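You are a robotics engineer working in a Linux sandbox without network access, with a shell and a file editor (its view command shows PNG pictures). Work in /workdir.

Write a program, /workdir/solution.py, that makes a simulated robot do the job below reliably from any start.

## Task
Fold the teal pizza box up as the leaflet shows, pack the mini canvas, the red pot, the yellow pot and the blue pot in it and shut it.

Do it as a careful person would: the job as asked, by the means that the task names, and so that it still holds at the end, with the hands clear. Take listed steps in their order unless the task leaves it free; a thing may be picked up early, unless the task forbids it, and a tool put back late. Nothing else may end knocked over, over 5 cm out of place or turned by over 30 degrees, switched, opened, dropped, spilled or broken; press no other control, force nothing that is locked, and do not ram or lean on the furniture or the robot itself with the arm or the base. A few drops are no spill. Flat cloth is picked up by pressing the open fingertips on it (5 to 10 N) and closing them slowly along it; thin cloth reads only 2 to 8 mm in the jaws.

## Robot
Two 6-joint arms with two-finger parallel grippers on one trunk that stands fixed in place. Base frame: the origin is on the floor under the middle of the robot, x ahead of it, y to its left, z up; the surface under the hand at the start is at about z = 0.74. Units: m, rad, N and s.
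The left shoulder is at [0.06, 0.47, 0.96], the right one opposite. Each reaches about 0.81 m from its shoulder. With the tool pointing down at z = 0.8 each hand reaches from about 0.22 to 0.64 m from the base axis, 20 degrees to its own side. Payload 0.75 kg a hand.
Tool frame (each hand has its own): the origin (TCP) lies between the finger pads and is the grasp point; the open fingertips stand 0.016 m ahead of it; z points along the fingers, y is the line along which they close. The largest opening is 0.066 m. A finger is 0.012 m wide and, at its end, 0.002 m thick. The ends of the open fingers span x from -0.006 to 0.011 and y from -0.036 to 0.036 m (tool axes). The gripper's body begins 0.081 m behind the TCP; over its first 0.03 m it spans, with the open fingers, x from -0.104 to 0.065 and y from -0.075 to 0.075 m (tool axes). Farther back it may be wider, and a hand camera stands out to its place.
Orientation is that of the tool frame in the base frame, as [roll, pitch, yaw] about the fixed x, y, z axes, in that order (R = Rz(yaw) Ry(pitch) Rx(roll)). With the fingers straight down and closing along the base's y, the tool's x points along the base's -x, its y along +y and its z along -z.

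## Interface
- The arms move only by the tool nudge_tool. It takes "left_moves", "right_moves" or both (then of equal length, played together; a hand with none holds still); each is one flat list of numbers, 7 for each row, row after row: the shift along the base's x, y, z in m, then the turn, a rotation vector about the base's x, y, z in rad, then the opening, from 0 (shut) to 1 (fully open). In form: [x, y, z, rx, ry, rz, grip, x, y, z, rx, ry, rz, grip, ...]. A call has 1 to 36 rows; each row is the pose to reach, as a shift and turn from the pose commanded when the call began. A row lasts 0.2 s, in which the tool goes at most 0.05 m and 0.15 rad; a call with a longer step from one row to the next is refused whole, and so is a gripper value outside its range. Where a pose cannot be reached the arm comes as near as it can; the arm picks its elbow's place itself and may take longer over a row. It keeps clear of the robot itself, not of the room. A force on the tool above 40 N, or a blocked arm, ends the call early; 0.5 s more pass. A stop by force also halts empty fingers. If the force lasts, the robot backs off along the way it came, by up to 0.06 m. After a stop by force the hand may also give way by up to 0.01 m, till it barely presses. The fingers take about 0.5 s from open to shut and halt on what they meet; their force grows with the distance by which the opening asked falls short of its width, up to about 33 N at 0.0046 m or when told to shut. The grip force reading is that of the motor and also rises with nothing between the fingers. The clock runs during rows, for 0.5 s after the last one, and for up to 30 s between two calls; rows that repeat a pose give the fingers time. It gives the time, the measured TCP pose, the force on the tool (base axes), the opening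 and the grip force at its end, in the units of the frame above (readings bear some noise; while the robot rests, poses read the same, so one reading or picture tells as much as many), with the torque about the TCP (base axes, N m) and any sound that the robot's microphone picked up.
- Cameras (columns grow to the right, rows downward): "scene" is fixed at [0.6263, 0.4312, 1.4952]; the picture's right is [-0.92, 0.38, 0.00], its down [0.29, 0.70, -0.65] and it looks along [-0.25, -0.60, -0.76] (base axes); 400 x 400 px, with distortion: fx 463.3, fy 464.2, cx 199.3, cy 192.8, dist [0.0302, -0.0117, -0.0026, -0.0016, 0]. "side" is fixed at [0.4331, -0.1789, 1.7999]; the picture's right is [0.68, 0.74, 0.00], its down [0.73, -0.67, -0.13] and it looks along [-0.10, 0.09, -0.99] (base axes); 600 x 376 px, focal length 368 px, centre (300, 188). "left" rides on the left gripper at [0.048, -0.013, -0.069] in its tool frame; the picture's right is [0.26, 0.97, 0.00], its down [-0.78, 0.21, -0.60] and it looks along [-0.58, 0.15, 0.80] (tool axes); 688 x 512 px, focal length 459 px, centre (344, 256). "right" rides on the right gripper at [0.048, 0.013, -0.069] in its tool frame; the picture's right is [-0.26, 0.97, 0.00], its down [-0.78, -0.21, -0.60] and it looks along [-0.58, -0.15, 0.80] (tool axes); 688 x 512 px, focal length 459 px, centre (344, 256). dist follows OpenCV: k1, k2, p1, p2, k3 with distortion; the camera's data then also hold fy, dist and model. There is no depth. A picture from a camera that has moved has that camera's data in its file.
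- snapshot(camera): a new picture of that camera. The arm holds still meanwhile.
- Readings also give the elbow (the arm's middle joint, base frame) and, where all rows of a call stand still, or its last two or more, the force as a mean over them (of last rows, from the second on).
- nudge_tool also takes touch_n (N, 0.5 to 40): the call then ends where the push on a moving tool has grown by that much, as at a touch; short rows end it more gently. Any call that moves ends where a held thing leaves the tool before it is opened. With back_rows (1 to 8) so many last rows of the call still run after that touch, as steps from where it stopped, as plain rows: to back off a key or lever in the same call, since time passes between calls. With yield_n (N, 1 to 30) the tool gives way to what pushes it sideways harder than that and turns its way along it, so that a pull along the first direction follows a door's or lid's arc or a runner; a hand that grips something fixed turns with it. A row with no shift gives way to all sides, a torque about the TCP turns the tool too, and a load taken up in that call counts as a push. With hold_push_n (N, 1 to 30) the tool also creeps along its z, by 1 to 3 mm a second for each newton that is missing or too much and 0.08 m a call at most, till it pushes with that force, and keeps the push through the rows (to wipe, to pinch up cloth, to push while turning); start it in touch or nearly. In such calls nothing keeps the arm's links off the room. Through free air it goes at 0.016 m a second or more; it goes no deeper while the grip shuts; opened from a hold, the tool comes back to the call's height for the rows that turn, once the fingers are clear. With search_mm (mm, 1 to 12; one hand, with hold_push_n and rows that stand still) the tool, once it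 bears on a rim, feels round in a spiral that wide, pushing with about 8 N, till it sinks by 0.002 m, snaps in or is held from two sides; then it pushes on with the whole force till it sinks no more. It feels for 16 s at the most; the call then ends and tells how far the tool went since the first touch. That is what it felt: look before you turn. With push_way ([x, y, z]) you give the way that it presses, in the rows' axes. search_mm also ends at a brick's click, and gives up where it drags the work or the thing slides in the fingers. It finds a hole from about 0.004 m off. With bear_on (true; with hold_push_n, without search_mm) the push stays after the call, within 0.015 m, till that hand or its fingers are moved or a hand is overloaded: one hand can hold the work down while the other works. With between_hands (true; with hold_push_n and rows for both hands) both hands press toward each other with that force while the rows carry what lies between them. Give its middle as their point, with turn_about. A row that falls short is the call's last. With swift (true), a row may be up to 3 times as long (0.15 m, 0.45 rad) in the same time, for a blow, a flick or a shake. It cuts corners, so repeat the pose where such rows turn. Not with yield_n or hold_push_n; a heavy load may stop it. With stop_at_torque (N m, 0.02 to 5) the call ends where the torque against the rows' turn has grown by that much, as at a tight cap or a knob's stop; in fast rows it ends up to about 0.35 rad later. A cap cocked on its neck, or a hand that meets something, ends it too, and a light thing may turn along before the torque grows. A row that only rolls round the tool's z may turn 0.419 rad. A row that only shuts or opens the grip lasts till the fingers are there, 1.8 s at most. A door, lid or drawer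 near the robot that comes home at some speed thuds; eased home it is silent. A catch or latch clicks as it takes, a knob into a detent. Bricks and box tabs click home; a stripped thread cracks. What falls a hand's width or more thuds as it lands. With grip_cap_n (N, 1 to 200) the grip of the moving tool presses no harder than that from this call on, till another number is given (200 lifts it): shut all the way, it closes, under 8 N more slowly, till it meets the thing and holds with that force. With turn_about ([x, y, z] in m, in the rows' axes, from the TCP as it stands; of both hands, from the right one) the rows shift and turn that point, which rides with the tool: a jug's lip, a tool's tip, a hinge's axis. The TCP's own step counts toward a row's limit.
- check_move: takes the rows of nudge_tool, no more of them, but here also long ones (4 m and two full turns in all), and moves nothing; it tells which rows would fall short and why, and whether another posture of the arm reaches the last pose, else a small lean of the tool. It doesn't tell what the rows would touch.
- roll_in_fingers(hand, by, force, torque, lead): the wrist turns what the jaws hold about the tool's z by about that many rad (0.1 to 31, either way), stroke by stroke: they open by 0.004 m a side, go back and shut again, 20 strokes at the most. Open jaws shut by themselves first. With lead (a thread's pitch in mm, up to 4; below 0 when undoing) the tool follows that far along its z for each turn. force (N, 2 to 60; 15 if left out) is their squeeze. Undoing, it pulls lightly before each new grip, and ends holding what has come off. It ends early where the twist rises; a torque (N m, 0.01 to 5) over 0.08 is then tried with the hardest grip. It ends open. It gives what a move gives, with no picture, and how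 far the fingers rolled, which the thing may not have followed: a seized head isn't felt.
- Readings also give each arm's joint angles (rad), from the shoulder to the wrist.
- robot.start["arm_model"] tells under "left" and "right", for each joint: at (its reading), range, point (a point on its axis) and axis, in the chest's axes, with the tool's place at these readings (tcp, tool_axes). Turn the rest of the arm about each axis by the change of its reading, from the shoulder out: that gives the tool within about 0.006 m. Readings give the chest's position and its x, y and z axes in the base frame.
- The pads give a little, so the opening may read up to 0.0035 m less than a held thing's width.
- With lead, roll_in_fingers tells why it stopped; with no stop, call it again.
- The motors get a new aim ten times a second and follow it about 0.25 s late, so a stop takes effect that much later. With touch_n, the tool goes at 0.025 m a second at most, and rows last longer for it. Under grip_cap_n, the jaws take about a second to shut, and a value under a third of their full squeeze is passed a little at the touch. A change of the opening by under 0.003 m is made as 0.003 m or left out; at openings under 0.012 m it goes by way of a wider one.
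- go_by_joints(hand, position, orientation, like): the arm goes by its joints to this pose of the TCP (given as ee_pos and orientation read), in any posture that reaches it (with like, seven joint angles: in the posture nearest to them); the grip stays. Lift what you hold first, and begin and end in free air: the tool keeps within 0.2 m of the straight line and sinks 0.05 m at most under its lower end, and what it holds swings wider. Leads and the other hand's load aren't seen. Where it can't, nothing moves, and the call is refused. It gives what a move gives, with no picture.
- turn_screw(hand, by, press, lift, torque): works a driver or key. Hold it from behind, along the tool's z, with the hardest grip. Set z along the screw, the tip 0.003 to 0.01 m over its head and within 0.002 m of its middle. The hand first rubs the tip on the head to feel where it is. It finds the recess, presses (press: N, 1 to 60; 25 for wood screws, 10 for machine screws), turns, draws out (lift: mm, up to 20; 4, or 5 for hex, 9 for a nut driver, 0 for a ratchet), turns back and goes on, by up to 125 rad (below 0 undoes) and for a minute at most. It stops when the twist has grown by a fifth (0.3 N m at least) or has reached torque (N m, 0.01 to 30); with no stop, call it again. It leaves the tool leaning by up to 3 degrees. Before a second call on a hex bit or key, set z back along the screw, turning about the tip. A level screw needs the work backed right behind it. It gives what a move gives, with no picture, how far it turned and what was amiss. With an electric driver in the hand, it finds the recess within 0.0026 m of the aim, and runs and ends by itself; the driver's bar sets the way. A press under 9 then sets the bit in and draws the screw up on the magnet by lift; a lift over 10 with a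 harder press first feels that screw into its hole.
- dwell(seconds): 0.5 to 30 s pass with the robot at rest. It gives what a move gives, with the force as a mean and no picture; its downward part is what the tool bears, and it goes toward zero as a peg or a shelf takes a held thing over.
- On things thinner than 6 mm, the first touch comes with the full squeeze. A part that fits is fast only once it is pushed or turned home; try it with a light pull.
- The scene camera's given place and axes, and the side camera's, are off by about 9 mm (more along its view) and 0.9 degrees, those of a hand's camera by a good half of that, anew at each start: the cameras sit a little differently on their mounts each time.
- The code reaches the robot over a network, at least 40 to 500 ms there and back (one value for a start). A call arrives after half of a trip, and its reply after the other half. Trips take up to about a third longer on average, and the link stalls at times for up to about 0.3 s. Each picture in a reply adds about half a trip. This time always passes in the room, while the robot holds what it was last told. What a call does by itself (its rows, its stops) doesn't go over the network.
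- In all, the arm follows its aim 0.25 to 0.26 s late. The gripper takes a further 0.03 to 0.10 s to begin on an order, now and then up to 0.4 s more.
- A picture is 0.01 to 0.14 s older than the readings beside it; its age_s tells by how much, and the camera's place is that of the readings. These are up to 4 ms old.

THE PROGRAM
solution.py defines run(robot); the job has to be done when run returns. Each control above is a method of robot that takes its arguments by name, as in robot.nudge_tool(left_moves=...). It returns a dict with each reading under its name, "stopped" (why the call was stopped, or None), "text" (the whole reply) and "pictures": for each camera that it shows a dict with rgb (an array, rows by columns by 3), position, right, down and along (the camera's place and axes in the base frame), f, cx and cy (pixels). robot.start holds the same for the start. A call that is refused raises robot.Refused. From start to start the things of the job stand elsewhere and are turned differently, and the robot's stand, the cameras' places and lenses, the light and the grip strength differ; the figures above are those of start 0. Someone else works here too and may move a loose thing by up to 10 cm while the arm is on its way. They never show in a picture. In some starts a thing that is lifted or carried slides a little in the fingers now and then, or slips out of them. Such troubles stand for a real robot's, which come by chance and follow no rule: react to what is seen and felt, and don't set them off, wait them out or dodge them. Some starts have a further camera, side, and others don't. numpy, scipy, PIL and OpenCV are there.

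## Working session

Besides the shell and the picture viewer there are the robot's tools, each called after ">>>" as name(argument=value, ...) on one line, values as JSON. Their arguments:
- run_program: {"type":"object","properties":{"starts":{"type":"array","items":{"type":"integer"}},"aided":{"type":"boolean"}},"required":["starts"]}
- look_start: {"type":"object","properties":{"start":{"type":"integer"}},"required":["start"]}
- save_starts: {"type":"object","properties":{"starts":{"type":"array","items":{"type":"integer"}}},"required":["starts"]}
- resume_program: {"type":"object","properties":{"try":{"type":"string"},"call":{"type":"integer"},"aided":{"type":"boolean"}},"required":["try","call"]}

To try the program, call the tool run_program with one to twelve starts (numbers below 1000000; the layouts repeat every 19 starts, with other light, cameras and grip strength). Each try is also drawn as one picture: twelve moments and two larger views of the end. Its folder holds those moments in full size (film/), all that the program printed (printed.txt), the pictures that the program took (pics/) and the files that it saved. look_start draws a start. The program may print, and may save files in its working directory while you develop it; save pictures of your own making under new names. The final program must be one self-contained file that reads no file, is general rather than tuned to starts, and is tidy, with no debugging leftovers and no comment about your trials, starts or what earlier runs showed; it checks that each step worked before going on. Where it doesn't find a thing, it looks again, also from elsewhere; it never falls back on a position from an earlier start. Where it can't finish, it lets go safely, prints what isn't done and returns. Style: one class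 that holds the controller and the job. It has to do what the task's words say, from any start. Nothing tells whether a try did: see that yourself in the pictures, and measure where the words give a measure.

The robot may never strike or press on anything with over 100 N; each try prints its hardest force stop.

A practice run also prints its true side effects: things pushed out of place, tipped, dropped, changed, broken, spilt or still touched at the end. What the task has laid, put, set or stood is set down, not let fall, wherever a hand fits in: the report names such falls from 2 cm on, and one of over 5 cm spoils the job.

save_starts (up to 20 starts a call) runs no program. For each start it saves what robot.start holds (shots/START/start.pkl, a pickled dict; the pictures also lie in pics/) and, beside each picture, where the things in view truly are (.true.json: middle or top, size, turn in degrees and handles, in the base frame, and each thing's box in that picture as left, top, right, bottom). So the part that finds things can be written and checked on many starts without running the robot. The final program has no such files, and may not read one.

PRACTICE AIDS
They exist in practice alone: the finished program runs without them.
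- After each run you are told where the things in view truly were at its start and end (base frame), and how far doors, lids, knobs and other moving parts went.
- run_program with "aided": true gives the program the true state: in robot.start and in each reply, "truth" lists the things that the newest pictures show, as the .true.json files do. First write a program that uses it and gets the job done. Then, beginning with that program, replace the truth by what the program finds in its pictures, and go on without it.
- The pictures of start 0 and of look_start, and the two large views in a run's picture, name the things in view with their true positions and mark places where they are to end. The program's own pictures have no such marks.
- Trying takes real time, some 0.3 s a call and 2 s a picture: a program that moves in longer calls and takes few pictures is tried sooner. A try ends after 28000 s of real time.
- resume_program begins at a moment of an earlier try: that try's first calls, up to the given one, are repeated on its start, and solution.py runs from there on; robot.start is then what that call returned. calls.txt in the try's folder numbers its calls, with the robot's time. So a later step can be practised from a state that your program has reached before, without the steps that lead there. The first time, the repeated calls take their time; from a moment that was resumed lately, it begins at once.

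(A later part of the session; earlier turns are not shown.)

>>> run_program(starts=[55,57,71,70,61,67], aided=true)

```text
start 55: the program ran to its end; ended at 651 s after 429 calls; force stops 0; side effects: none; picture: runs/065_start55/film.png
truly, at the start (base frame, m): teal pizza box middle [0.408, -0.032, 0.741], turned 177.0 degrees; mini canvas middle [0.551, 0.341, 0.749], turned -136.0 degrees; teal pizza box inside top [0.408, -0.034, 0.743], turned 177.0 degrees; red pot middle [0.433, 0.311, 0.75], turned -96.0 degrees; yellow pot middle [0.379, 0.222, 0.75], turned -60.0 degrees; blue pot middle [0.285, 0.218, 0.75], turned -122.0 degrees; teal pizza box right side middle [0.296, -0.026, 0.741], turned to 0.0 degrees (shut 90.0, open 0.0); teal pizza box right front ear middle [0.303, 0.091, 0.741], turned to -0.0 degrees (shut 90.0, open 0.0); teal pizza box right back ear middle [0.289, -0.142, 0.741], turned to 0.0 degrees (shut 90.0, open 0.0); teal pizza box front wall middle [0.415, 0.085, 0.741], turned to -0.0 degrees (shut 90.0, open 0.0); teal pizza box wall top middle [0.416, 0.113, 0.741], turned to -0.0 degrees (shut 90.0, open 0.0); teal pizza box back wall middle [0.401, -0.15, 0.741], turned to -0.0 degrees (shut 90.0, open 0.0); teal pizza box inner wall middle [0.418, 0.142, 0.741], turned to 0.0 degrees (shut 90.0, open 0.0); teal pizza box left side middle [0.52, -0.039, 0.741], turned to 0.0 degrees (shut 90.0, open 0.0); teal pizza box left front ear middle [0.527, 0.078, 0.741], turned to -0.0 degrees (shut 90.0, open 0.0); teal pizza box right lid wing middle [0.292, -0.259, 0.741], turned to 0.0 degrees (shut 90.0, open 0.0)
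truly, at the end (base frame, m): teal pizza box middle [0.371, -0.032, 0.741], turned 173.0 degrees; mini canvas middle [0.551, 0.341, 0.749], turned -136.0 degrees; teal pizza box inside top [0.371, -0.033, 0.743], turned 173.0 degrees; red pot middle [0.433, 0.311, 0.75], turned -96.0 degrees; yellow pot middle [0.379, 0.222, 0.75], turned -60.0 degrees; blue pot middle [0.285, 0.218, 0.75], turned -122.0 degrees; teal pizza box lid middle [0.342, -0.259, 0.742], turned to -0.0 degrees (shut 90.0, open 0.0); teal pizza box right lid wing middle [0.241, -0.25, 0.742], turned to 0.1 degrees (shut 90.0, open 0.0); teal pizza box right back ear middle [0.264, -0.136, 0.767], turned to -7.7 degrees (shut 90.0, open 0.0); teal pizza box lid flap middle [0.329, -0.366, 0.741], turned to 0.0 degrees (shut 90.0, open 0.0); teal pizza box left lid wing middle [0.443, -0.275, 0.742], turned to 0.1 degrees (shut 90.0, open 0.0); teal pizza box back wall middle [0.356, -0.148, 0.742], turned to 0.0 degrees (shut 90.0, open 0.0); teal pizza box left back ear middle [0.449, -0.159, 0.767], turned to -9.2 degrees (shut 90.0, open 0.0); teal pizza box right front ear middle [0.294, 0.096, 0.767], turned to -7.5 degrees (shut 90.0, open 0.0); teal pizza box inner wall middle [0.393, 0.142, 0.742], turned to 0.0 degrees (shut 90.0, open 0.0); teal pizza box wall top middle [0.389, 0.113, 0.742], turned to -0.0 degrees (shut 90.0, open 0.0)
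truly, parts that move: teal pizza box right side turns from 90 (shut) to 0 (open) degrees: 0 at the start, 0 to 145.2 on the way, 84.8 at the end; teal pizza box right front ear turns from 90 (shut) to 0 (open) degrees: -0 at the start, -20.5 to 0.2 on the way, -7.5 at the end; teal pizza box right back ear turns from 90 (shut) to 0 (open) degrees: 0 at the start, -20.8 to 0.5 on the way, -7.7 at the end; teal pizza box front wall turns from 90 (shut) to 0 (open) degrees: -0 at the start, -0 to 0.5 on the way, 0 at the end; teal pizza box wall top turns from 90 (shut) to 0 (open) degrees: -0 at the start, -0.4 to -0 on the way, -0 at the end; teal pizza box back wall turns from 90 (shut) to 0 (open) degrees: -0 at the start, -0 to 0.4 on the way, 0 at the end; teal pizza box inner wall turns from 90 (shut) to 0 (open) degrees: 0 at the start, 0 to 0.4 on the way, 0 at the end; teal pizza box left side turns from 90 (shut) to 0 (open) degrees: 0 at the start, 0 to 146.4 on the way, 85.2 at the end
FAILED 6 ['6:317:the blank does not slide into place', '6:421:the blank does not slide into place'] | 371,-32,173 Rfe=-8 Rbe=-8 Lbe=-9

start 57: the program ran to its end; ended at 905 s after 470 calls; force stops 0; side effects: none; picture: runs/065_start57/film.png
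truly, at the start (base frame, m): teal pizza box middle [0.285, -0.173, 0.741], turned 147.0 degrees; mini canvas middle [0.594, -0.101, 0.749], turned 26.0 degrees; teal pizza box inside top [0.284, -0.175, 0.743], turned 147.0 degrees; red pot middle [0.593, 0.11, 0.75], turned -42.0 degrees; yellow pot middle [0.407, 0.128, 0.75], turned 27.0 degrees; blue pot middle [0.509, 0.05, 0.75], turned -168.0 degrees; teal pizza box left side middle [0.378, -0.235, 0.741], turned to 0.0 degrees (shut 90.0, open 0.0); teal pizza box inner wall middle [0.381, -0.027, 0.741], turned to 0.0 degrees (shut 90.0, open 0.0); teal pizza box right front ear middle [0.256, -0.013, 0.741], turned to -0.0 degrees (shut 90.0, open 0.0); teal pizza box wall top middle [0.365, -0.051, 0.741], turned to -0.0 degrees (shut 90.0, open 0.0); teal pizza box left front ear middle [0.443, -0.137, 0.741], turned to -0.0 degrees (shut 90.0, open 0.0); teal pizza box left back ear middle [0.314, -0.332, 0.741], turned to 0.0 degrees (shut 90.0, open 0.0); teal pizza box front wall middle [0.349, -0.075, 0.741], turned to -0.0 degrees (shut 90.0, open 0.0); teal pizza box back wall middle [0.22, -0.271, 0.741], turned to -0.0 degrees (shut 90.0, open 0.0); teal pizza box right side middle [0.191, -0.111, 0.741], turned to 0.0 degrees (shut 90.0, open 0.0); teal pizza box right back ear middle [0.127, -0.209, 0.741], turned to 0.0 degrees (shut 90.0, open 0.0)
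truly, at the end (base frame, m): teal pizza box middle [0.348, -0.127, 0.741], turned 173.0 degrees; mini canvas middle [0.618, -0.085, 0.749], turned -56.0 degrees; teal pizza box inside top [0.348, -0.129, 0.743], turned 173.0 degrees; red pot middle [0.593, 0.11, 0.75], turned -42.0 degrees; yellow pot middle [0.513, 0.174, 0.75], turned 39.0 degrees; blue pot middle [0.586, 0.189, 0.75], turned -153.0 degrees; teal pizza box right back ear middle [0.235, -0.231, 0.763], turned to -0.4 degrees (shut 90.0, open 0.0); teal pizza box back wall middle [0.335, -0.243, 0.741], turned to -0.0 degrees (shut 90.0, open 0.0); teal pizza box left back ear middle [0.437, -0.254, 0.761], turned to -5.7 degrees (shut 90.0, open 0.0); teal pizza box lid middle [0.322, -0.355, 0.741], turned to 0.0 degrees (shut 90.0, open 0.0); teal pizza box right lid wing middle [0.22, -0.346, 0.742], turned to 0.2 degrees (shut 90.0, open 0.0); teal pizza box right side middle [0.248, -0.115, 0.763], turned to 56.0 degrees (shut 90.0, open 0.0); teal pizza box left lid wing middle [0.423, -0.37, 0.742], turned to 0.3 degrees (shut 90.0, open 0.0); teal pizza box left side middle [0.448, -0.138, 0.763], turned to 56.6 degrees (shut 90.0, open 0.0); teal pizza box inner wall middle [0.36, -0.021, 0.823], turned to 0.6 degrees (shut 90.0, open 0.0); teal pizza box lid flap middle [0.31, -0.461, 0.741], turned to -0.0 degrees (shut 90.0, open 0.0)
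truly, parts that move: teal pizza box left side turns from 90 (shut) to 0 (open) degrees: 0 at the start, 0 to 145.8 on the way, 56.6 at the end; teal pizza box inner wall turns from 90 (shut) to 0 (open) degrees: 0 at the start, -3.6 to 12.1 on the way, 0.6 at the end; teal pizza box right front ear turns from 90 (shut) to 0 (open) degrees: -0 at the start, -12.9 to 159.4 on the way, 92.8 at the end; teal pizza box wall top turns from 90 (shut) to 0 (open) degrees: -0 at the start, -0.4 to 33 on the way, 12.7 at the end; teal pizza box left front ear turns from 90 (shut) to 0 (open) degrees: -0 at the start, -21.9 to 159 on the way, 92.8 at the end; teal pizza box left back ear turns from 90 (shut) to 0 (open) degrees: 0 at the start, -22.2 to 0.1 on the way, -5.7 at the end; teal pizza box front wall turns from 90 (shut) to 0 (open) degrees: -0 at the start, -0.1 to 127.2 on the way, 79 at the end; teal pizza box back wall turns from 90 (shut) to 0 (open) degrees: -0 at the start, -0 to 2.4 on the way, -0 at the end
FAILED 7 ['7:423:the front wall is not in the jaws', '7:462:the left hand does not reach [340. -77. 772.]'] | 348,-127,173 Rs=56 Ls=57 Lbe=-6

start 71: the program ran to its end; ended at 595 s after 333 calls; force stops 1, the hardest at 40 N; side effects: none; picture: runs/065_start71/film.png
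truly, at the start (base frame, m): teal pizza box middle [0.379, -0.131, 0.741], turned 19.0 degrees; mini canvas middle [0.456, 0.225, 0.749], turned -20.0 degrees; teal pizza box inside top [0.378, -0.129, 0.743], turned 19.0 degrees; red pot middle [0.549, 0.23, 0.75], turned 43.0 degrees; yellow pot middle [0.248, 0.323, 0.75], turned 73.0 degrees; blue pot middle [0.368, 0.413, 0.75], turned -41.0 degrees; teal pizza box back wall middle [0.341, -0.02, 0.741], turned to -0.0 degrees (shut 90.0, open 0.0); teal pizza box right back ear middle [0.447, 0.016, 0.741], turned to 0.0 degrees (shut 90.0, open 0.0); teal pizza box left back ear middle [0.235, -0.057, 0.741], turned to 0.0 degrees (shut 90.0, open 0.0); teal pizza box lid middle [0.305, 0.086, 0.741], turned to 0.0 degrees (shut 90.0, open 0.0); teal pizza box right side middle [0.485, -0.095, 0.741], turned to 0.0 degrees (shut 90.0, open 0.0); teal pizza box left side middle [0.273, -0.167, 0.741], turned to 0.0 degrees (shut 90.0, open 0.0); teal pizza box right lid wing middle [0.4, 0.122, 0.741], turned to 0.0 degrees (shut 90.0, open 0.0); teal pizza box left lid wing middle [0.207, 0.056, 0.741], turned to 0.0 degrees (shut 90.0, open 0.0); teal pizza box front wall middle [0.417, -0.242, 0.741], turned to -0.0 degrees (shut 90.0, open 0.0); teal pizza box lid flap middle [0.27, 0.188, 0.741], turned to 0.0 degrees (shut 90.0, open 0.0)
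truly, at the end (base frame, m): teal pizza box middle [0.399, 0.054, 0.742], turned 76.0 degrees; mini canvas middle [0.448, 0.266, 0.749], turned -8.0 degrees; teal pizza box inside top [0.398, 0.054, 0.743], turned 76.0 degrees; red pot middle [0.549, 0.23, 0.75], turned 43.0 degrees; yellow pot middle [0.248, 0.323, 0.75], turned 73.0 degrees; blue pot middle [0.368, 0.413, 0.75], turned -41.0 degrees; teal pizza box right back ear middle [0.313, 0.191, 0.742], turned to 0.4 degrees (shut 90.0, open 0.0); teal pizza box right lid wing middle [0.198, 0.209, 0.742], turned to 0.3 degrees (shut 90.0, open 0.0); teal pizza box right side middle [0.426, 0.163, 0.742], turned to -0.0 degrees (shut 90.0, open 0.0); teal pizza box back wall middle [0.285, 0.082, 0.742], turned to -0.0 degrees (shut 90.0, open 0.0); teal pizza box lid middle [0.177, 0.11, 0.741], turned to -0.0 degrees (shut 90.0, open 0.0); teal pizza box left side middle [0.372, -0.055, 0.742], turned to 0.0 degrees (shut 90.0, open 0.0); teal pizza box left back ear middle [0.259, -0.026, 0.742], turned to 0.9 degrees (shut 90.0, open 0.0); teal pizza box left front ear middle [0.486, -0.083, 0.742], turned to 0.6 degrees (shut 90.0, open 0.0); teal pizza box right front ear middle [0.54, 0.134, 0.742], turned to 0.0 degrees (shut 90.0, open 0.0); teal pizza box lid flap middle [0.073, 0.136, 0.741], turned to -1.0 degrees (shut 90.0, open 0.0)
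truly, parts that move: teal pizza box back wall turns from 90 (shut) to 0 (open) degrees: -0 at the start, -0 to 0.6 on the way, -0 at the end; teal pizza box right back ear turns from 90 (shut) to 0 (open) degrees: 0 at the start, 0 to 0.6 on the way, 0.4 at the end; teal pizza box left back ear turns from 90 (shut) to 0 (open) degrees: 0 at the start, 0 to 1.1 on the way, 0.9 at the end; teal pizza box lid turns from 90 (shut) to 0 (open) degrees: 0 at the start, -0.7 to 0.1 on the way, -0 at the end; teal pizza box right side turns from 90 (shut) to 0 (open) degrees: 0 at the start, 0 to 0.3 on the way, -0 at the end; teal pizza box left side turns from 90 (shut) to 0 (open) degrees: 0 at the start, -0.1 to 0.3 on the way, 0 at the end; teal pizza box right lid wing turns from 90 (shut) to 0 (open) degrees: 0 at the start, 0 to 0.3 on the way, 0.3 at the end; teal pizza box left lid wing turns from 90 (shut) to 0 (open) degrees: 0 at the start, -0.4 to 0.2 on the way, 0 at the end
FAILED 5 ['5:171:stopped in row 12 (left hand): the force on the to', '5:325:the blank does not slide into place'] | 399,54,76

start 70: the program ran to its end; ended at 736 s after 481 calls; force stops 0; side effects: none; picture: runs/065_start70/film.png
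truly, at the start (base frame, m): teal pizza box middle [0.341, -0.256, 0.741], turned 145.0 degrees; mini canvas middle [0.643, 0.084, 0.749], turned 134.0 degrees; teal pizza box inside top [0.34, -0.257, 0.743], turned 145.0 degrees; red pot middle [0.501, 0.175, 0.75], turned -83.0 degrees; yellow pot middle [0.508, -0.071, 0.75], turned 121.0 degrees; blue pot middle [0.55, -0.001, 0.75], turned 14.0 degrees; leaflet middle [0.584, -0.426, 0.873], turned -133.0 degrees; teal pizza box left side middle [0.433, -0.32, 0.741], turned to 0.0 degrees (shut 90.0, open 0.0); teal pizza box left back ear middle [0.366, -0.416, 0.741], turned to 0.0 degrees (shut 90.0, open 0.0); teal pizza box left front ear middle [0.5, -0.223, 0.741], turned to -0.0 degrees (shut 90.0, open 0.0); teal pizza box right front ear middle [0.316, -0.095, 0.741], turned to -0.0 degrees (shut 90.0, open 0.0); teal pizza box back wall middle [0.274, -0.352, 0.741], turned to -0.0 degrees (shut 90.0, open 0.0); teal pizza box left lid wing middle [0.292, -0.505, 0.741], turned to 0.0 degrees (shut 90.0, open 0.0); teal pizza box front wall middle [0.408, -0.159, 0.741], turned to -0.0 degrees (shut 90.0, open 0.0); teal pizza box inner wall middle [0.44, -0.112, 0.741], turned to 0.0 degrees (shut 90.0, open 0.0); teal pizza box wall top middle [0.424, -0.136, 0.741], turned to -0.0 degrees (shut 90.0, open 0.0)
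truly, at the end (base frame, m): teal pizza box middle [0.382, -0.044, 0.741], turned 172.0 degrees; mini canvas middle [0.643, 0.084, 0.749], turned 134.0 degrees; teal pizza box inside top [0.382, -0.045, 0.743], turned 172.0 degrees; red pot middle [0.501, 0.175, 0.75], turned -83.0 degrees; yellow pot middle [0.572, 0.115, 0.75], turned 136.0 degrees; blue pot middle [0.602, 0.176, 0.75], turned 30.0 degrees; teal pizza box lid middle [0.351, -0.271, 0.742], turned to -0.0 degrees (shut 90.0, open 0.0); teal pizza box right lid wing middle [0.25, -0.26, 0.742], turned to 0.2 degrees (shut 90.0, open 0.0); teal pizza box right back ear middle [0.273, -0.146, 0.767], turned to -13.2 degrees (shut 90.0, open 0.0); teal pizza box lid flap middle [0.337, -0.377, 0.741], turned to 0.0 degrees (shut 90.0, open 0.0); teal pizza box back wall middle [0.366, -0.16, 0.742], turned to 0.0 degrees (shut 90.0, open 0.0); teal pizza box left back ear middle [0.458, -0.172, 0.767], turned to -8.4 degrees (shut 90.0, open 0.0); teal pizza box left lid wing middle [0.452, -0.288, 0.742], turned to 0.1 degrees (shut 90.0, open 0.0); teal pizza box right front ear middle [0.305, 0.085, 0.767], turned to -13.0 degrees (shut 90.0, open 0.0); teal pizza box inner wall middle [0.406, 0.129, 0.742], turned to 0.0 degrees (shut 90.0, open 0.0); teal pizza box wall top middle [0.402, 0.101, 0.742], turned to -0.0 degrees (shut 90.0, open 0.0)
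truly, parts that move: teal pizza box left side turns from 90 (shut) to 0 (open) degrees: 0 at the start, 0 to 146 on the way, 85.1 at the end; teal pizza box left back ear turns from 90 (shut) to 0 (open) degrees: 0 at the start, -22.4 to 0.1 on the way, -8.4 at the end; teal pizza box left front ear turns from 90 (shut) to 0 (open) degrees: -0 at the start, -22.1 to -0 on the way, -8.2 at the end; teal pizza box right front ear turns from 90 (shut) to 0 (open) degrees: -0 at the start, -29.4 to 0.5 on the way, -13 at the end; teal pizza box back wall turns from 90 (shut) to 0 (open) degrees: -0 at the start, -0.1 to 0.4 on the way, 0 at the end; teal pizza box left lid wing turns from 90 (shut) to 0 (open) degrees: 0 at the start, 0 to 0.2 on the way, 0.1 at the end; teal pizza box front wall turns from 90 (shut) to 0 (open) degrees: -0 at the start, -0.1 to 0.5 on the way, 0.1 at the end; teal pizza box inner wall turns from 90 (shut) to 0 (open) degrees: 0 at the start, 0 to 0.5 on the way, 0 at the end
FAILED 6 ['6:369:the blank does not slide into place', '6:473:the blank does not slide into place'] | 382,-44,172 Rfe=-13 Rbe=-13 Lbe=-8

start 61: the program ran to its end; ended at 944 s after 477 calls; force stops 0; side effects: none; picture: runs/065_start61/film.png
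truly, at the start (base frame, m): teal pizza box middle [0.495, -0.113, 0.741], turned 179.0 degrees; mini canvas middle [0.603, 0.3, 0.749], turned -88.0 degrees; teal pizza box inside top [0.495, -0.115, 0.743], turned 179.0 degrees; red pot middle [0.546, 0.208, 0.75], turned 152.0 degrees; yellow pot middle [0.446, 0.249, 0.75], turned 116.0 degrees; blue pot middle [0.395, 0.387, 0.75], turned 5.0 degrees; teal pizza box inner wall middle [0.499, 0.061, 0.741], turned to 0.0 degrees (shut 90.0, open 0.0); teal pizza box right side middle [0.383, -0.111, 0.741], turned to 0.0 degrees (shut 90.0, open 0.0); teal pizza box wall top middle [0.498, 0.033, 0.741], turned to -0.0 degrees (shut 90.0, open 0.0); teal pizza box right front ear middle [0.386, 0.006, 0.741], turned to -0.0 degrees (shut 90.0, open 0.0); teal pizza box front wall middle [0.498, 0.004, 0.741], turned to -0.0 degrees (shut 90.0, open 0.0); teal pizza box right back ear middle [0.381, -0.228, 0.741], turned to 0.0 degrees (shut 90.0, open 0.0); teal pizza box left front ear middle [0.61, 0.002, 0.741], turned to -0.0 degrees (shut 90.0, open 0.0); teal pizza box back wall middle [0.493, -0.231, 0.741], turned to -0.0 degrees (shut 90.0, open 0.0); teal pizza box right lid wing middle [0.389, -0.344, 0.741], turned to 0.0 degrees (shut 90.0, open 0.0)
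truly, at the end (base frame, m): teal pizza box middle [0.383, -0.043, 0.742], turned 175.0 degrees; mini canvas middle [0.603, 0.3, 0.749], turned -88.0 degrees; teal pizza box inside top [0.383, -0.045, 0.743], turned 175.0 degrees; red pot middle [0.546, 0.208, 0.75], turned 152.0 degrees; yellow pot middle [0.446, 0.249, 0.75], turned 116.0 degrees; blue pot middle [0.395, 0.387, 0.75], turned 5.0 degrees; teal pizza box lid middle [0.364, -0.272, 0.741], turned to 0.1 degrees (shut 90.0, open 0.0); teal pizza box right lid wing middle [0.262, -0.267, 0.742], turned to 0.2 degrees (shut 90.0, open 0.0); teal pizza box right back ear middle [0.28, -0.152, 0.767], turned to -12.1 degrees (shut 90.0, open 0.0); teal pizza box lid flap middle [0.355, -0.379, 0.742], turned to 0.0 degrees (shut 90.0, open 0.0); teal pizza box back wall middle [0.373, -0.16, 0.742], turned to -0.1 degrees (shut 90.0, open 0.0); teal pizza box left back ear middle [0.465, -0.167, 0.767], turned to -6.9 degrees (shut 90.0, open 0.0); teal pizza box left lid wing middle [0.465, -0.284, 0.742], turned to 0.2 degrees (shut 90.0, open 0.0); teal pizza box inner wall middle [0.397, 0.131, 0.742], turned to 0.1 degrees (shut 90.0, open 0.0); teal pizza box wall top middle [0.395, 0.102, 0.742], turned to -0.1 degrees (shut 90.0, open 0.0); teal pizza box right front ear middle [0.332, 0.05, 0.768], turned to 88.7 degrees (shut 90.0, open 0.0)
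truly, parts that move: teal pizza box inner wall turns from 90 (shut) to 0 (open) degrees: 0 at the start, 0 to 0.4 on the way, 0.1 at the end; teal pizza box right side turns from 90 (shut) to 0 (open) degrees: 0 at the start, 0 to 148 on the way, 87.8 at the end; teal pizza box wall top turns from 90 (shut) to 0 (open) degrees: -0 at the start, -0.3 to -0 on the way, -0.1 at the end; teal pizza box right front ear turns from 90 (shut) to 0 (open) degrees: -0 at the start, -27.8 to 149.9 on the way, 88.7 at the end; teal pizza box front wall turns from 90 (shut) to 0 (open) degrees: -0 at the start, -0.1 to 0.9 on the way, 0.1 at the end; teal pizza box right back ear turns from 90 (shut) to 0 (open) degrees: 0 at the start, -27.8 to 0.3 on the way, -12.1 at the end; teal pizza box left front ear turns from 90 (shut) to 0 (open) degrees: -0 at the start, -19.8 to -0 on the way, -7.5 at the end; teal pizza box back wall turns from 90 (shut) to 0 (open) degrees: -0 at the start, -0.1 to 0.8 on the way, -0.1 at the end
FAILED 6 ['6:376:the left hand does not reach [447.   6. 773.]', '6:469:the left hand does not reach [447.   7. 773.]'] | 383,-43,175 Rfe=89 Rbe=-12 Lbe=-7

start 67: the program ran to its end; ended at 1060 s after 594 calls; force stops 1, the hardest at 40 N; side effects: none; picture: runs/065_start67/film.png
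truly, at the start (base frame, m): teal pizza box middle [0.311, -0.148, 0.741], turned 113.0 degrees; mini canvas middle [0.627, 0.188, 0.749], turned -86.0 degrees; teal pizza box inside top [0.31, -0.149, 0.743], turned 113.0 degrees; red pot middle [0.498, 0.257, 0.75], turned -38.0 degrees; yellow pot middle [0.311, 0.074, 0.75], turned 130.0 degrees; blue pot middle [0.467, 0.076, 0.75], turned -54.0 degrees; teal pizza box right front ear middle [0.375, 0.001, 0.741], turned to -0.0 degrees (shut 90.0, open 0.0); teal pizza box right side middle [0.267, -0.045, 0.741], turned to 0.0 degrees (shut 90.0, open 0.0); teal pizza box right back ear middle [0.16, -0.091, 0.741], turned to 0.0 degrees (shut 90.0, open 0.0); teal pizza box front wall middle [0.419, -0.102, 0.741], turned to -0.0 degrees (shut 90.0, open 0.0); teal pizza box back wall middle [0.203, -0.194, 0.741], turned to -0.0 degrees (shut 90.0, open 0.0); teal pizza box wall top middle [0.446, -0.091, 0.741], turned to -0.0 degrees (shut 90.0, open 0.0); teal pizza box inner wall middle [0.472, -0.079, 0.741], turned to 0.0 degrees (shut 90.0, open 0.0); teal pizza box left side middle [0.355, -0.251, 0.741], turned to 0.0 degrees (shut 90.0, open 0.0); teal pizza box left front ear middle [0.463, -0.205, 0.741], turned to -0.0 degrees (shut 90.0, open 0.0); teal pizza box left back ear middle [0.248, -0.297, 0.741], turned to 0.0 degrees (shut 90.0, open 0.0)
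truly, at the end (base frame, m): teal pizza box middle [0.378, -0.042, 0.741], turned 172.0 degrees; mini canvas middle [0.627, 0.188, 0.749], turned -86.0 degrees; teal pizza box inside top [0.377, -0.044, 0.743], turned 172.0 degrees; red pot middle [0.498, 0.257, 0.75], turned -38.0 degrees; yellow pot middle [0.514, 0.171, 0.75], turned 155.0 degrees; blue pot middle [0.565, 0.115, 0.75], turned -45.0 degrees; teal pizza box lid middle [0.347, -0.269, 0.742], turned to -0.1 degrees (shut 90.0, open 0.0); teal pizza box right back ear middle [0.27, -0.145, 0.767], turned to -11.7 degrees (shut 90.0, open 0.0); teal pizza box wall top middle [0.394, 0.08, 0.784], turned to 55.6 degrees (shut 90.0, open 0.0); teal pizza box inner wall middle [0.391, 0.059, 0.803], turned to 37.1 degrees (shut 90.0, open 0.0); teal pizza box right lid wing middle [0.246, -0.259, 0.742], turned to 0.2 degrees (shut 90.0, open 0.0); teal pizza box left back ear middle [0.454, -0.17, 0.767], turned to -10.4 degrees (shut 90.0, open 0.0); teal pizza box back wall middle [0.362, -0.158, 0.742], turned to 0.1 degrees (shut 90.0, open 0.0); teal pizza box left lid wing middle [0.448, -0.286, 0.742], turned to 0.2 degrees (shut 90.0, open 0.0); teal pizza box lid flap middle [0.333, -0.376, 0.741], turned to 0.0 degrees (shut 90.0, open 0.0); teal pizza box right front ear middle [0.332, 0.053, 0.768], turned to 89.3 degrees (shut 90.0, open 0.0)
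truly, parts that move: teal pizza box right front ear turns from 90 (shut) to 0 (open) degrees: -0 at the start, -27.8 to 150.9 on the way, 89.3 at the end; teal pizza box right side turns from 90 (shut) to 0 (open) degrees: 0 at the start, 0 to 147.9 on the way, 87.8 at the end; teal pizza box right back ear turns from 90 (shut) to 0 (open) degrees: 0 at the start, -27.8 to 0.7 on the way, -11.7 at the end; teal pizza box front wall turns from 90 (shut) to 0 (open) degrees: -0 at the start, -0.1 to 90.5 on the way, 50.7 at the end; teal pizza box back wall turns from 90 (shut) to 0 (open) degrees: -0 at the start, -0 to 1.4 on the way, 0.1 at the end; teal pizza box wall top turns from 90 (shut) to 0 (open) degrees: -0 at the start, -0.5 to 96.5 on the way, 55.6 at the end; teal pizza box inner wall turns from 90 (shut) to 0 (open) degrees: 0 at the start, 0 to 65.4 on the way, 37.1 at the end; teal pizza box left side turns from 90 (shut) to 0 (open) degrees: 0 at the start, 0 to 147.2 on the way, 87.3 at the end
FAILED 7 ['6:380:the left hand does not reach [448.   7. 773.]', '7:544:the front wall is not in the jaws', '7:585:stopped in row 2 (left hand): the force on the too'] | 378,-42,172 Rfe=89 Rbe=-12 Lbe=-10 top=56 iw=37
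```

```bash
cd /workdir; for s in 55 57 71 70 61 67; do echo == $s; grep -E "STEP|SETBACK|!!" runs/065_start$s/log.txt | cut -c1-200; done
```

```text
== 55
13 STEP 0 finding the blank t=15 wall=27 cpu=5 | 408,-32,177  e(-2,-2,-0.9,t-0) 
37 STEP 1 sighting the right arm t=56 wall=84 cpu=7 | 408,-32,177  e(-1,-1,-0.9,t0) 
63 STEP 2 sighting the left arm t=93 wall=136 cpu=10 | 408,-32,177  e(-3,1,-0.6,t0) 
69 STEP 3 finding the things t=104 wall=151 cpu=12 | 408,-32,177  e(-3,1,-0.6,t0) 
69 STEP 4 making room t=104 wall=151 cpu=12 | 408,-32,177  e(-3,1,-0.6,t0) 
122 !! stopped in row 4 (right hand): the held thing left the tool; the commanded pose is now the measured one []
125 !! stopped in row 4 (right hand): the held thing left the tool; the commanded pose is now the measured one []
171 !! stopped in row 3 (right hand): the held thing left the tool; the commanded pose is now the measured one []
174 !! stopped in row 4 (right hand): the held thing left the tool; the commanded pose is now the measured one []
217 STEP 5 raising the sides t=367 wall=602 cpu=15 | 409,-73,170 Rs=86 Ls=86 Rfe=-8 Lfe=-9 Rbe=-8 e(-3,1,-0.2,t-0) 
317 SETBACK the blank does not slide into place ['fold_front_ears:1492', 'slide_blank:1301'] | 373,-40,173 Rs=85 Ls=85 Rfe=-8 Rbe=-8 Lbe=-9
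421 SETBACK the blank does not slide into place ['fold_front_ears:1492', 'slide_blank:1301'] | 371,-32,173 Rs=85 Ls=85 Rfe=-8 Rbe=-8 Lbe=-9
== 57
13 STEP 0 finding the blank t=16 wall=26 cpu=5 | 285,-173,147  e(0,4,-0.6,t-0) 
38 STEP 1 sighting the right arm t=64 wall=86 cpu=8 | 285,-173,147  e(2,-1,-0.1,t0) 
64 STEP 2 sighting the left arm t=108 wall=142 cpu=10 | 285,-173,147  e(-1,0,0.5,t0) 
73 STEP 3 finding the things t=127 wall=169 cpu=15 | 285,-173,147  e(-1,0,0.5,t0) 
122 STEP 4 making room t=214 wall=275 cpu=17 | 285,-173,147  e(-1,0,0.5,t0) 
174 !! stopped in row 10 (right hand): the held thing left the tool; the commanded pose is now the measured one []
181 !! stopped in row 4 (right hand): the held thing left the tool; the commanded pose is now the measured one []
183 !! stopped in row 2 (right hand): the held thing left the tool; the commanded pose is now the measured one []
184 !! stopped in row 1 (right hand): the held thing left the tool; the commanded pose is now the measured one []
223 !! stopped in row 4 (right hand): the held thing left the tool; the commanded pose is now the measured one []
224 !! stopped in row 1 (right hand): the held thing left the tool; the commanded pose is now the measured one []
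268 STEP 5 raising the sides t=504 wall=718 cpu=20 | 419,-78,170 Rs=84 Ls=86 Lfe=-8 e(-4,2,-0.0,t0) Rfe-10 Rbe-10
359 STEP 6 turning the front ears in t=697 wall=987 cpu=23 | 368,-33,175 Ls=87 Rfe=89 Lfe=88 Lbe=-8 e(-1,2,0.7,t-0) Rbe-10
423 SETBACK the front wall is not in the jaws ['fold_front_wall:1592', 'latch_front_wall:1566'] | 378,-42,171 Ls=68 Rfe=106 Lfe=107 Lbe=-8 fw=96 top=5 iw=-4
462 SETBACK the left hand does not reach [340. -77. 772.] ['fold_front_wall:1591', 'curl_front_wall:1555', 'move:648', 'move_both:640', 'need_posture:547'] | 351,-97,173 Rs=42 Rfe=159 Lfe=159 Lbe=-4 f
== 71
13 STEP 0 finding the blank t=18 wall=27 cpu=5 | 379,-131,19  e(2,-6,-0.7,t-0) 
37 STEP 1 sighting the right arm t=62 wall=89 cpu=8 | 379,-131,19  e(5,-2,-0.1,t-0) 
63 STEP 2 sighting the left arm t=97 wall=137 cpu=10 | 379,-131,19  e(3,-1,0.2,t-0) 
69 STEP 3 finding the things t=109 wall=152 cpu=12 | 379,-131,19  e(3,-1,0.2,t-0) 
69 STEP 4 making room t=109 wall=152 cpu=12 | 379,-131,19  e(3,-1,0.2,t-0) 
171 !! stopped in row 12 (left hand): the force on the tool passed its limit at 40 N (the readings are from after the stop); the commanded pose is now the measured one []
171 SETBACK stopped in row 12 (left hand): the force on the tool passed its limit at 40 N (the readings are from after the stop); the commanded pose is now the measured one ['fold_sides:1441', 'slide_
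325 SETBACK the blank does not slide into place ['fold_sides:1441', 'slide_blank:1301'] | 399,54,76 
== 70
13 STEP 0 finding the blank t=14 wall=27 cpu=5 | 341,-256,145  e(-10,12,2.3,t-0) 
38 STEP 1 sighting the right arm t=57 wall=86 cpu=7 | 341,-256,145  e(-11,9,1.9,t0) 
64 STEP 2 sighting the left arm t=86 wall=131 cpu=10 | 341,-256,145  e(-4,0,0.2,t0) 
73 STEP 3 finding the things t=103 wall=154 cpu=12 | 341,-256,145  e(-4,0,0.2,t0) 
98 STEP 4 making room t=140 wall=207 cpu=13 | 341,-256,145  e(-4,0,0.2,t0) 
160 !! stopped in row 4 (right hand): the held thing left the tool; the commanded pose is now the measured one []
162 !! stopped in row 4 (right hand): the held thing left the tool; the commanded pose is now the measured one []
221 !! stopped in row 4 (right hand): the held thing left the tool; the commanded pose is now the measured one []
223 !! stopped in row 4 (right hand): the held thing left the tool; the commanded pose is now the measured one []
265 STEP 5 raising the sides t=437 wall=702 cpu=16 | 415,-66,165 Rs=88 Ls=86 Rfe=-13 Lfe=-8 Rbe=-13 e(-3,-0,-0.4,t0) 
369 SETBACK the blank does not slide into place ['fold_front_ears:1492', 'slide_blank:1301'] | 374,-32,172 Rs=87 Ls=85 Rfe=-13 Rbe=-13 Lbe=-8
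473 SETBACK the blank does not slide into place ['fold_front_ears:1492', 'slide_blank:1301'] | 382,-44,172 Rs=87 Ls=85 Rfe=-13 Rbe=-13 Lbe=-8
== 61
13 STEP 0 finding the blank t=19 wall=30 cpu=5 | 495,-113,179  e(-1,-2,-1.4,t-0) 
37 STEP 1 sighting the right arm t=68 wall=97 cpu=7 | 495,-113,179  e(2,-2,-0.8,t0) 
63 STEP 2 sighting the left arm t=108 wall=149 cpu=10 | 495,-113,179  e(-1,2,-0.3,t0) 
66 STEP 3 finding the things t=114 wall=159 cpu=12 | 495,-113,179  e(-1,2,-0.3,t0) 
66 STEP 4 making room t=114 wall=159 cpu=12 | 495,-113,179  e(-1,2,-0.3,t0) 
130 !! stopped in row 4 (right hand): the held thing left the tool; the commanded pose is now the measured one []
132 !! stopped in row 4 (right hand): the held thing left the tool; the commanded pose is now the measured one []
250 STEP 5 raising the sides t=509 wall=799 cpu=16 | 409,-75,170 Rs=88 Ls=86 Rfe=-12 Lfe=-7 Rbe=-12 e(-3,1,-0.4,t0) 
376 SETBACK the left hand does not reach [447.   6. 773.] ['fold_front_ears:1498', 'fold_ear:1481', 'move:648', 'move_both:640', 'need_posture:547'] | 386,-46,175 Rs=88 Ls=90 Lfe=-6 Rbe=-12 Lbe=-7
469 SETBACK the left hand does not reach [447.   7. 773.] ['fold_front_ears:1498', 'fold_ear:1481', 'move:648', 'move_both:640', 'need_posture:547'] | 383,-43,175 Rs=88 Ls=89 Lfe=-7 Rbe=-12 Lbe=-7
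== 67
13 STEP 0 finding the blank t=17 wall=30 cpu=5 | 311,-148,113  e(3,-2,4.1,t0) 
39 STEP 1 sighting the right arm t=65 wall=96 cpu=7 | 311,-148,113  e(3,-1,0.8,t0) 
65 STEP 2 sighting the left arm t=107 wall=153 cpu=10 | 311,-148,113  e(-1,1,1.5,t-0) 
77 STEP 3 finding the things t=133 wall=189 cpu=16 | 311,-148,113  e(-1,1,1.5,t-0) 
102 STEP 4 making room t=172 wall=244 cpu=17 | 311,-148,113  e(-1,1,1.5,t-0) 
166 !! stopped in row 4 (right hand): the held thing left the tool; the commanded pose is now the measured one []
254 STEP 5 raising the sides t=464 wall=726 cpu=20 | 413,-64,165 Rs=88 Ls=87 Rfe=-12 Lfe=-10 Rbe=-12 e(-2,2,1.0,t-0) 
380 SETBACK the left hand does not reach [448.   7. 773.] ['fold_front_ears:1498', 'fold_ear:1481', 'move:648', 'move_both:640', 'need_posture:547'] | 379,-40,173 Ls=89 Lfe=-12 Rbe=-12 Lbe=-10
479 STEP 6 turning the front ears in t=860 wall=1296 cpu=29 | 373,-38,175 Ls=87 Rfe=88 Lfe=86 Rbe=-12 Lbe=-10 e(-0,3,-0.1,t-0) 
544 SETBACK the front wall is not in the jaws ['fold_front_wall:1592', 'latch_front_wall:1566'] | 374,-42,175 Rs=90 Ls=90 Rfe=90 Lfe=90 Rbe=-12 Lbe=-10 fw=89 top=96 iw=64
585 !! stopped in row 2 (left hand): the force on the tool passed its limit at 40 N (the readings are from after the stop); the commanded pose is now the measured one []
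585 SETBACK stopped in row 2 (left hand): the force on the tool passed its limit at 40 N (the readings are from after the stop); the commanded pose is now the measured one ['fold_front_wall:1591', 'cu
```

```bash
cd /workdir; awk '/STEP 6/{f=1} f' runs/065_start57/log.txt | head -42 | cut -c1-170; echo; awk '/STEP 6/{f=1} f' runs/065_start67/log.txt | head -42| cut -c1-170
```

```text
359 STEP 6 turning the front ears in t=697 wall=987 cpu=23 | 368,-33,175 Ls=87 Rfe=89 Lfe=88 Lbe=-8 e(-1,2,0.7,t-0) Rbe-10
360   m rise:686 l[-45 -90 104] e[-1 -1  0] o30.4/0 | 368,-33,175 Ls=87 Rfe=89 Lfe=88 Lbe=-8
363   m peer:1017 r[ 75  60 150] e[0 0 0] o66.0/0 | 368,-33,175 Rs=84 Ls=87 Rfe=89 Lfe=88 Lbe=-8
365   m rise:686 r[ 75  60 153] e[ 0  1 -1] o66.0/0 | 368,-33,175 Rs=84 Ls=87 Rfe=89 Lfe=88 Lbe=-8
368   m peer:1017 l[  79 -185  160] e[1 2 0] o66.0/0 | 368,-33,175 Rs=84 Rfe=89 Lfe=88
369   v 47 right 139 e(-2,2,0.9,t-0) Rbe-10
369   v 47 left 202 e(-2,2,0.9,t-0) Rbe-10
370   m rise:686 l[  77 -186  165] e[1 2 1] o66.0/0 | 368,-33,175 Rs=84 Rfe=89 Lfe=88
373   m raise_front_wall:1515 r[87 28 18] e[ 1 -2  0] o45.0/0 | 368,-33,175 Rs=84 Ls=87 Rfe=89 Lfe=88 Lbe=-8
375   m clamp:1329 r[87 32 15] e[ 1  2 -3] o1.9/33 | 369,-34,175 Rs=90 Ls=86 Rfe=89 Lfe=88 Lbe=-8
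377   m raise_front_wall:1520 l[  60 -207   57] e[0 0 1] o66.0/0 | 369,-34,175 Rs=90 Ls=86 Rfe=89 Lfe=88 Lbe=-8
378   m raise_front_wall:1522 r[72 30 70] e[ 0  0 -1] o1.9/33 | 376,-32,175 t16 Rs=92 Ls=86 Rfe=89 Lfe=88 Lbe=-8
379   m raise_front_wall:1523 l[  61 -162   57] e[1 0 1] o66.0/0 | 376,-32,175 t16 Rs=92 Ls=86 Rfe=89 Lfe=88 Lbe=-8
380   m raise_front_wall:1524 r[84 30 15] e[-3  0 -3] o1.9/33 | 373,-34,174 Rs=89 Ls=86 Rfe=89 Lfe=88 Lbe=-8 fw=14 top=6 iw=5
381   m raise_front_wall:1525 l[ 55 -71  68] e[-5 -5 -1] o66.0/0 | 373,-35,174 Rs=89 Ls=86 Rfe=91 Lfe=91 Lbe=-8 fw=90
383   m raise_front_wall:1528 l[  60 -191   84] e[0 1 0] o66.0/0 | 372,-35,174 Rs=89 Ls=86 Rfe=89 Lfe=88 Lbe=-8 fw=50
384   m raise_front_wall:1529 r[86 31 16] e[-1  1 -2] o29.8/0 | 372,-35,174 Rs=85 Ls=86 Rfe=89 Lfe=88 Lbe=-8 fw=50
385   m rise:686 r[ 85  31 109] e[-1  1 -1] o29.8/0 | 372,-35,174 Rs=85 Ls=86 Rfe=89 Lfe=88 Lbe=-8 fw=50
386   m rise:686 l[  61 -191   90] e[1 1 0] o66.0/0 | 372,-35,174 Rs=85 Ls=86 Rfe=89 Lfe=88 Lbe=-8 fw=50
389   m peer:1017 r[ 43  73 179] e[ 1 -1 -1] o66.0/0 | 372,-35,174 Rs=85 Ls=86 Rfe=89 Lfe=88 Lbe=-8 fw=50
391   m rise:686 r[ 42  73 182] e[ 0  0 -2] o66.0/0 | 372,-35,174 Rs=85 Ls=86 Rfe=89 Lfe=88 Lbe=-8 fw=50
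394   m peer:1017 l[  69 -159  172] e[0 1 2] o66.0/0 | 372,-35,174 Rs=85 Rfe=89 Lfe=88 fw=50
395   v 49 right 0 e(-6,4,1.9,t-0) Rbe-10
395   v 49 left 0 e(-6,4,1.9,t-0) Rbe-10
396   m rise:686 l[  69 -159  175] e[0 1 1] o66.0/0 | 372,-35,174 Rs=85 Rfe=89 Lfe=88 fw=50
400   m peer:1017 r[ 98  67 221] e[1 2 1] o66.0/0 | 372,-35,174 Rs=85 Ls=86 Rfe=89 Lbe=-8 fw=50
402   m rise:686 r[ 98  67 224] e[1 1 0] o66.0/0 | 372,-35,174 Rs=85 Ls=86 Rfe=89 Lbe=-8 fw=50
405   m peer:1017 l[ 81 -83 220] e[0 1 0] o66.0/0 | 372,-35,174 Rs=85 Rfe=89 Lfe=88 fw=50
406   v 52 scene 339 e(-13,-41,1.0,t0) Rbe-8
406   v 52 right 0 e(-13,-41,1.0,t0) Rbe-8
406   v 52 left 0 e(-13,-41,1.0,t0) Rbe-8
406   v 52 scene 338 e(-16,-38,0.4,t0) Rbe-8
406   v 52 right 0 e(-16,-38,0.4,t0) Rbe-8
406   v 52 left 0 e(-16,-38,0.4,t0) Rbe-8
406   v 52 scene 339 e(-32,-19,1.1,t0) Rbe-8
406   v 52 right 0 e(-32,-19,1.1,t0) Rbe-8
406   v 52 left 0 e(-32,-19,1.1,t0) Rbe-8
407   m rise:686 l[  78 -126  225] e[-2  1  1] o66.0/0 | 372,-35,174 Rs=85 Rfe=89 Lfe=88 fw=50
410   m hold:1317 r[ 0 54 13] e[ 0 -1  1] o66.0/0 | 372,-35,174 Rs=85 Ls=86 Rfe=89 Lfe=88 Lbe=-8
412   m hold:1319 r[-1 55  5] e[-1  0  0] o65.7/0 | 372,-35,174 Rs=84 Ls=86 Rfe=89 Lfe=88 Lbe=-8
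414   m curl_front_wall:1552 l[  -1 -212   41] e[-1  0  1] o40.0/0 | 372,-35,174 Rs=84 Rfe=89 Lfe=88 Lbe=-8 fw=50
415   m curl_front_wall:1555 l[  -2 -165   58] e[-2 -1 -1] o40.0/0 | 372,-35,174 Rs=84 Rfe=89 Lfe=88 Lbe=-8 fw=79

479 STEP 6 turning the front ears in t=860 wall=1296 cpu=29 | 373,-38,175 Ls=87 Rfe=88 Lfe=86 Rbe=-12 Lbe=-10 e(-0,3,-0.1,t-0) 
480   m rise:686 l[-44 -92 105] e[ 0 -4  1] o30.2/0 | 373,-38,175 Ls=87 Rfe=88 Lfe=86 Rbe=-12 Lbe=-10
483   m peer:1017 r[ 75  59 151] e[ 1 -1  1] o65.5/0 | 373,-38,175 Rs=87 Ls=87 Rfe=88 Lfe=86 Rbe=-12 Lbe=-10
485   m rise:686 r[ 75  58 154] e[ 1 -2  0] o65.5/0 | 373,-38,175 Rs=87 Ls=87 Rfe=88 Lfe=86 Rbe=-12 Lbe=-10
488   m peer:1017 l[  79 -188  162] e[ 2 -1  2] o65.9/0 | 373,-38,175 Rs=87 Rfe=88 Lfe=86 Rbe=-12
489   v 63 right 129 e(-3,3,0.6,t-0) 
489   v 63 left 215 e(-2,4,0.8,t-0) 
490   m rise:686 l[  75 -189  165] e[ 3 -1  1] o65.9/0 | 373,-38,175 Rs=87 Rfe=88 Lfe=86 Rbe=-12
493   m raise_front_wall:1515 r[89 29 21] e[ 2 -1  3] o44.7/0 | 373,-38,175 Rs=87 Ls=87 Rfe=88 Lfe=86 Rbe=-12 Lbe=-10
495   m clamp:1329 r[87 30 15] e[ 1  0 -3] o1.9/33 | 374,-38,175 Rs=90 Ls=87 Rfe=88 Lfe=86 Rbe=-12 Lbe=-10
497   m raise_front_wall:1520 l[  62 -208   60] e[ 2 -2  3] o65.9/0 | 374,-38,175 Rs=90 Ls=87 Rfe=88 Lfe=86 Rbe=-12 Lbe=-10
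499   m raise_front_wall:1522 r[73 30 73] e[0 0 2] o1.9/33 | 380,-39,175 t16 Rs=92 Ls=87 Rfe=88 Lfe=86 Rbe=-12 Lbe=-10
500   m raise_front_wall:1523 l[  63 -162   56] e[3 0 0] o65.9/0 | 380,-38,175 t16 Rs=92 Ls=87 Rfe=88 Lfe=86 Rbe=-12 Lbe=-10
501   m raise_front_wall:1524 r[85 33 15] e[-1  3 -3] o1.9/33 | 375,-42,174 Rs=90 Ls=87 Rfe=88 Lfe=86 Rbe=-12 Lbe=-10 fw=12 top=6 iw=5
502   m raise_front_wall:1525 l[ 59 -69  73] e[-1 -3  4] o65.9/0 | 375,-44,174 Rs=90 Ls=87 Rfe=90 Lfe=89 Rbe=-12 Lbe=-10 fw=88
504   m raise_front_wall:1528 l[  63 -196   85] e[ 3 -4  1] o65.9/0 | 375,-44,174 Rs=90 Ls=87 Rfe=89 Lfe=86 Rbe=-12 Lbe=-10 fw=46
505   m raise_front_wall:1529 r[87 32 15] e[ 0  2 -3] o29.8/0 | 375,-43,174 Rs=88 Ls=87 Rfe=89 Lfe=86 Rbe=-12 Lbe=-10 fw=46
506   m rise:686 r[ 88  29 112] e[ 2 -1  2] o29.8/0 | 375,-43,174 Rs=88 Ls=87 Rfe=89 Lfe=86 Rbe=-12 Lbe=-10 fw=46
507   m rise:686 l[  66 -196   88] e[ 6 -5 -1] o65.9/0 | 375,-43,174 Rs=88 Ls=87 Rfe=89 Lfe=86 Rbe=-12 Lbe=-10 fw=46
510   m peer:1017 r[ 42  74 181] e[0 1 1] o65.7/0 | 375,-43,174 Rs=88 Ls=87 Rfe=89 Lfe=86 Rbe=-12 Lbe=-10 fw=46
512   m rise:686 r[ 42  75 184] e[0 1 0] o65.7/0 | 375,-43,174 Rs=88 Ls=87 Rfe=89 Lfe=86 Rbe=-12 Lbe=-10 fw=46
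515   m peer:1017 l[  68 -162  171] e[-1 -2  1] o65.9/0 | 375,-43,174 Rs=88 Rfe=89 Lfe=86 Rbe=-12 fw=46
516   v 65 right 0 e(-4,9,1.8,t-0) 
516   v 65 left 155 e(-1,4,1.4,t-0) 
517   m rise:686 l[  68 -161  174] e[-1 -1  0] o65.9/0 | 375,-43,174 Rs=88 Ls=87 Rfe=89 Lfe=86 Rbe=-12 fw=46
521   m peer:1017 r[ 93  68 220] e[ 0 -2 -1] o65.7/0 | 375,-43,174 Rs=88 Ls=87 Rfe=89 Rbe=-12 Lbe=-10 fw=46
523   m rise:686 r[ 94  69 224] e[ 1 -2  0] o65.7/0 | 375,-43,174 Rs=88 Ls=87 Rfe=89 Rbe=-12 Lbe=-10 fw=46
526   m peer:1017 l[ 81 -78 220] e[3 1 0] o65.9/0 | 375,-43,174 Rs=88 Rfe=89 Lfe=86 Rbe=-12 fw=46
527   v 68 scene 297 e(-8,-23,-0.5,t0) 
527   v 68 right 0 e(-8,-23,-0.5,t0) 
527   v 68 left 154 e(-4,-0,0.6,t0) 
527   v 68 scene 297 e(-22,-16,-0.6,t0) 
527   v 68 right 0 e(-22,-16,-0.6,t0) 
527   v 68 left 160 e(-5,0,0.7,t0) 
527   v 68 scene 283 e(-20,-40,-1.3,t0) 
527   v 68 right 0 e(-20,-40,-1.3,t0) 
527   v 68 left 154 e(-5,-2,0.3,t-0) 
528   m rise:686 l[ 82 -85 222] e[ 3  0 -2] o65.9/0 | 375,-43,174 Rs=88 Rfe=89 Lfe=86 Rbe=-12 fw=46
531   m hold:1317 r[ 0 54 14] e[ 0 -1  2] o65.7/0 | 375,-43,174 Rs=88 Ls=87 Rfe=89 Lfe=86 Rbe=-12 Lbe=-10 fw=46
533   m hold:1319 r[ 0 54  7] e[ 0 -1  1] o65.7/0 | 375,-43,174 Rs=88 Ls=87 Rfe=89 Lfe=86 Rbe=-12 Lbe=-10 fw=46
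535   m curl_front_wall:1552 l[   1 -214   41] e[ 1 -1  2] o39.9/0 | 375,-43,174 Rs=88 Ls=87 Rfe=89 Lfe=86 Rbe=-12 Lbe=-10 fw=46
536   m curl_front_wall:1555 l[   1 -165   61] e[ 1 -2  2] o39.9/0 | 375,-43,174 Rs=88 Ls=87 Rfe=89 Lfe=86 Rbe=-12 Lbe=-10 fw=53
```

```bash
cd /workdir; awk '/STEP 4/{f=1} f' runs/065_start71/log.txt | grep -E "drag:12(6[5-9]|7[0-9])|  v |SETB|!!" | head -60 | cut -c1-170; grep -n "self.move_both" job.py | head
```

```text
81   v 23 right 196 e(4,-1,0.6,t-0) 
93   v 24 right 199 e(4,-1,0.5,t-0) 
105   v 25 right 219 e(4,-1,0.9,t-0) 
117   v 26 right 184 e(4,-0,0.5,t-0) 
129   v 27 right 190 e(3,-0,0.4,t-0) 
141   v 28 right 190 e(4,-0,0.4,t-0) 
153   v 29 right 186 e(3,-0,0.9,t-0) 
165   v 30 right 190 e(4,-1,0.9,t-0) 
171 !! stopped in row 12 (left hand): the force on the tool passed its limit at 40 N (the readings are from after the stop); the commanded pose is now the measured one []
171 SETBACK stopped in row 12 (left hand): the force on the tool passed its limit at 40 N (the readings are from after the stop); the commanded pose is now the measured o
193   v 31 right 170 e(3,-1,0.5,t0) 
205   v 32 right 203 e(3,1,0.1,t0) 
217   v 33 right 193 e(3,0,0.6,t0) 
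229   v 34 right 192 e(3,0,0.6,t0) 
241   v 35 right 196 e(2,-1,0.2,t0) 
253   v 36 right 195 e(3,0,0.7,t0) 
265   v 37 right 197 e(3,-0,0.4,t0) 
277   v 38 right 201 e(3,-0,0.2,t0) 
289   v 39 right 201 e(4,-0,0.1,t0) 
301   v 40 right 198 e(3,0,0.4,t-0) 
313   v 41 right 205 e(3,1,0.3,t-0) 
325   v 42 right 205 e(3,-1,0.3,t-0) 
325 SETBACK the blank does not slide into place ['fold_sides:1441', 'slide_blank:1301'] | 399,54,76 
648:        self.move_both({hand: aims}, **options)
1251:        self.move_both({hand: [aim(hand, path[0] + 8 * Z), aim(hand, path[0] + Z, -push * Z)]
1253:        self.move_both({hand: [aim(hand, end + Z, push * (0.5 * (end - start) / length(end - start) - Z))
1256:        self.move_both({hand: [aim(hand, path[-1] + Z, -push * Z), aim(hand, path[-1] + 5 * Z),
1691:        self.move_both(ways, step=15, turn=4)
1778:        self.move_both({'left': [left(-76, 62, 2 * Y)], 'right': [right(170, 80, 25, push=2)]}, step=6)
```

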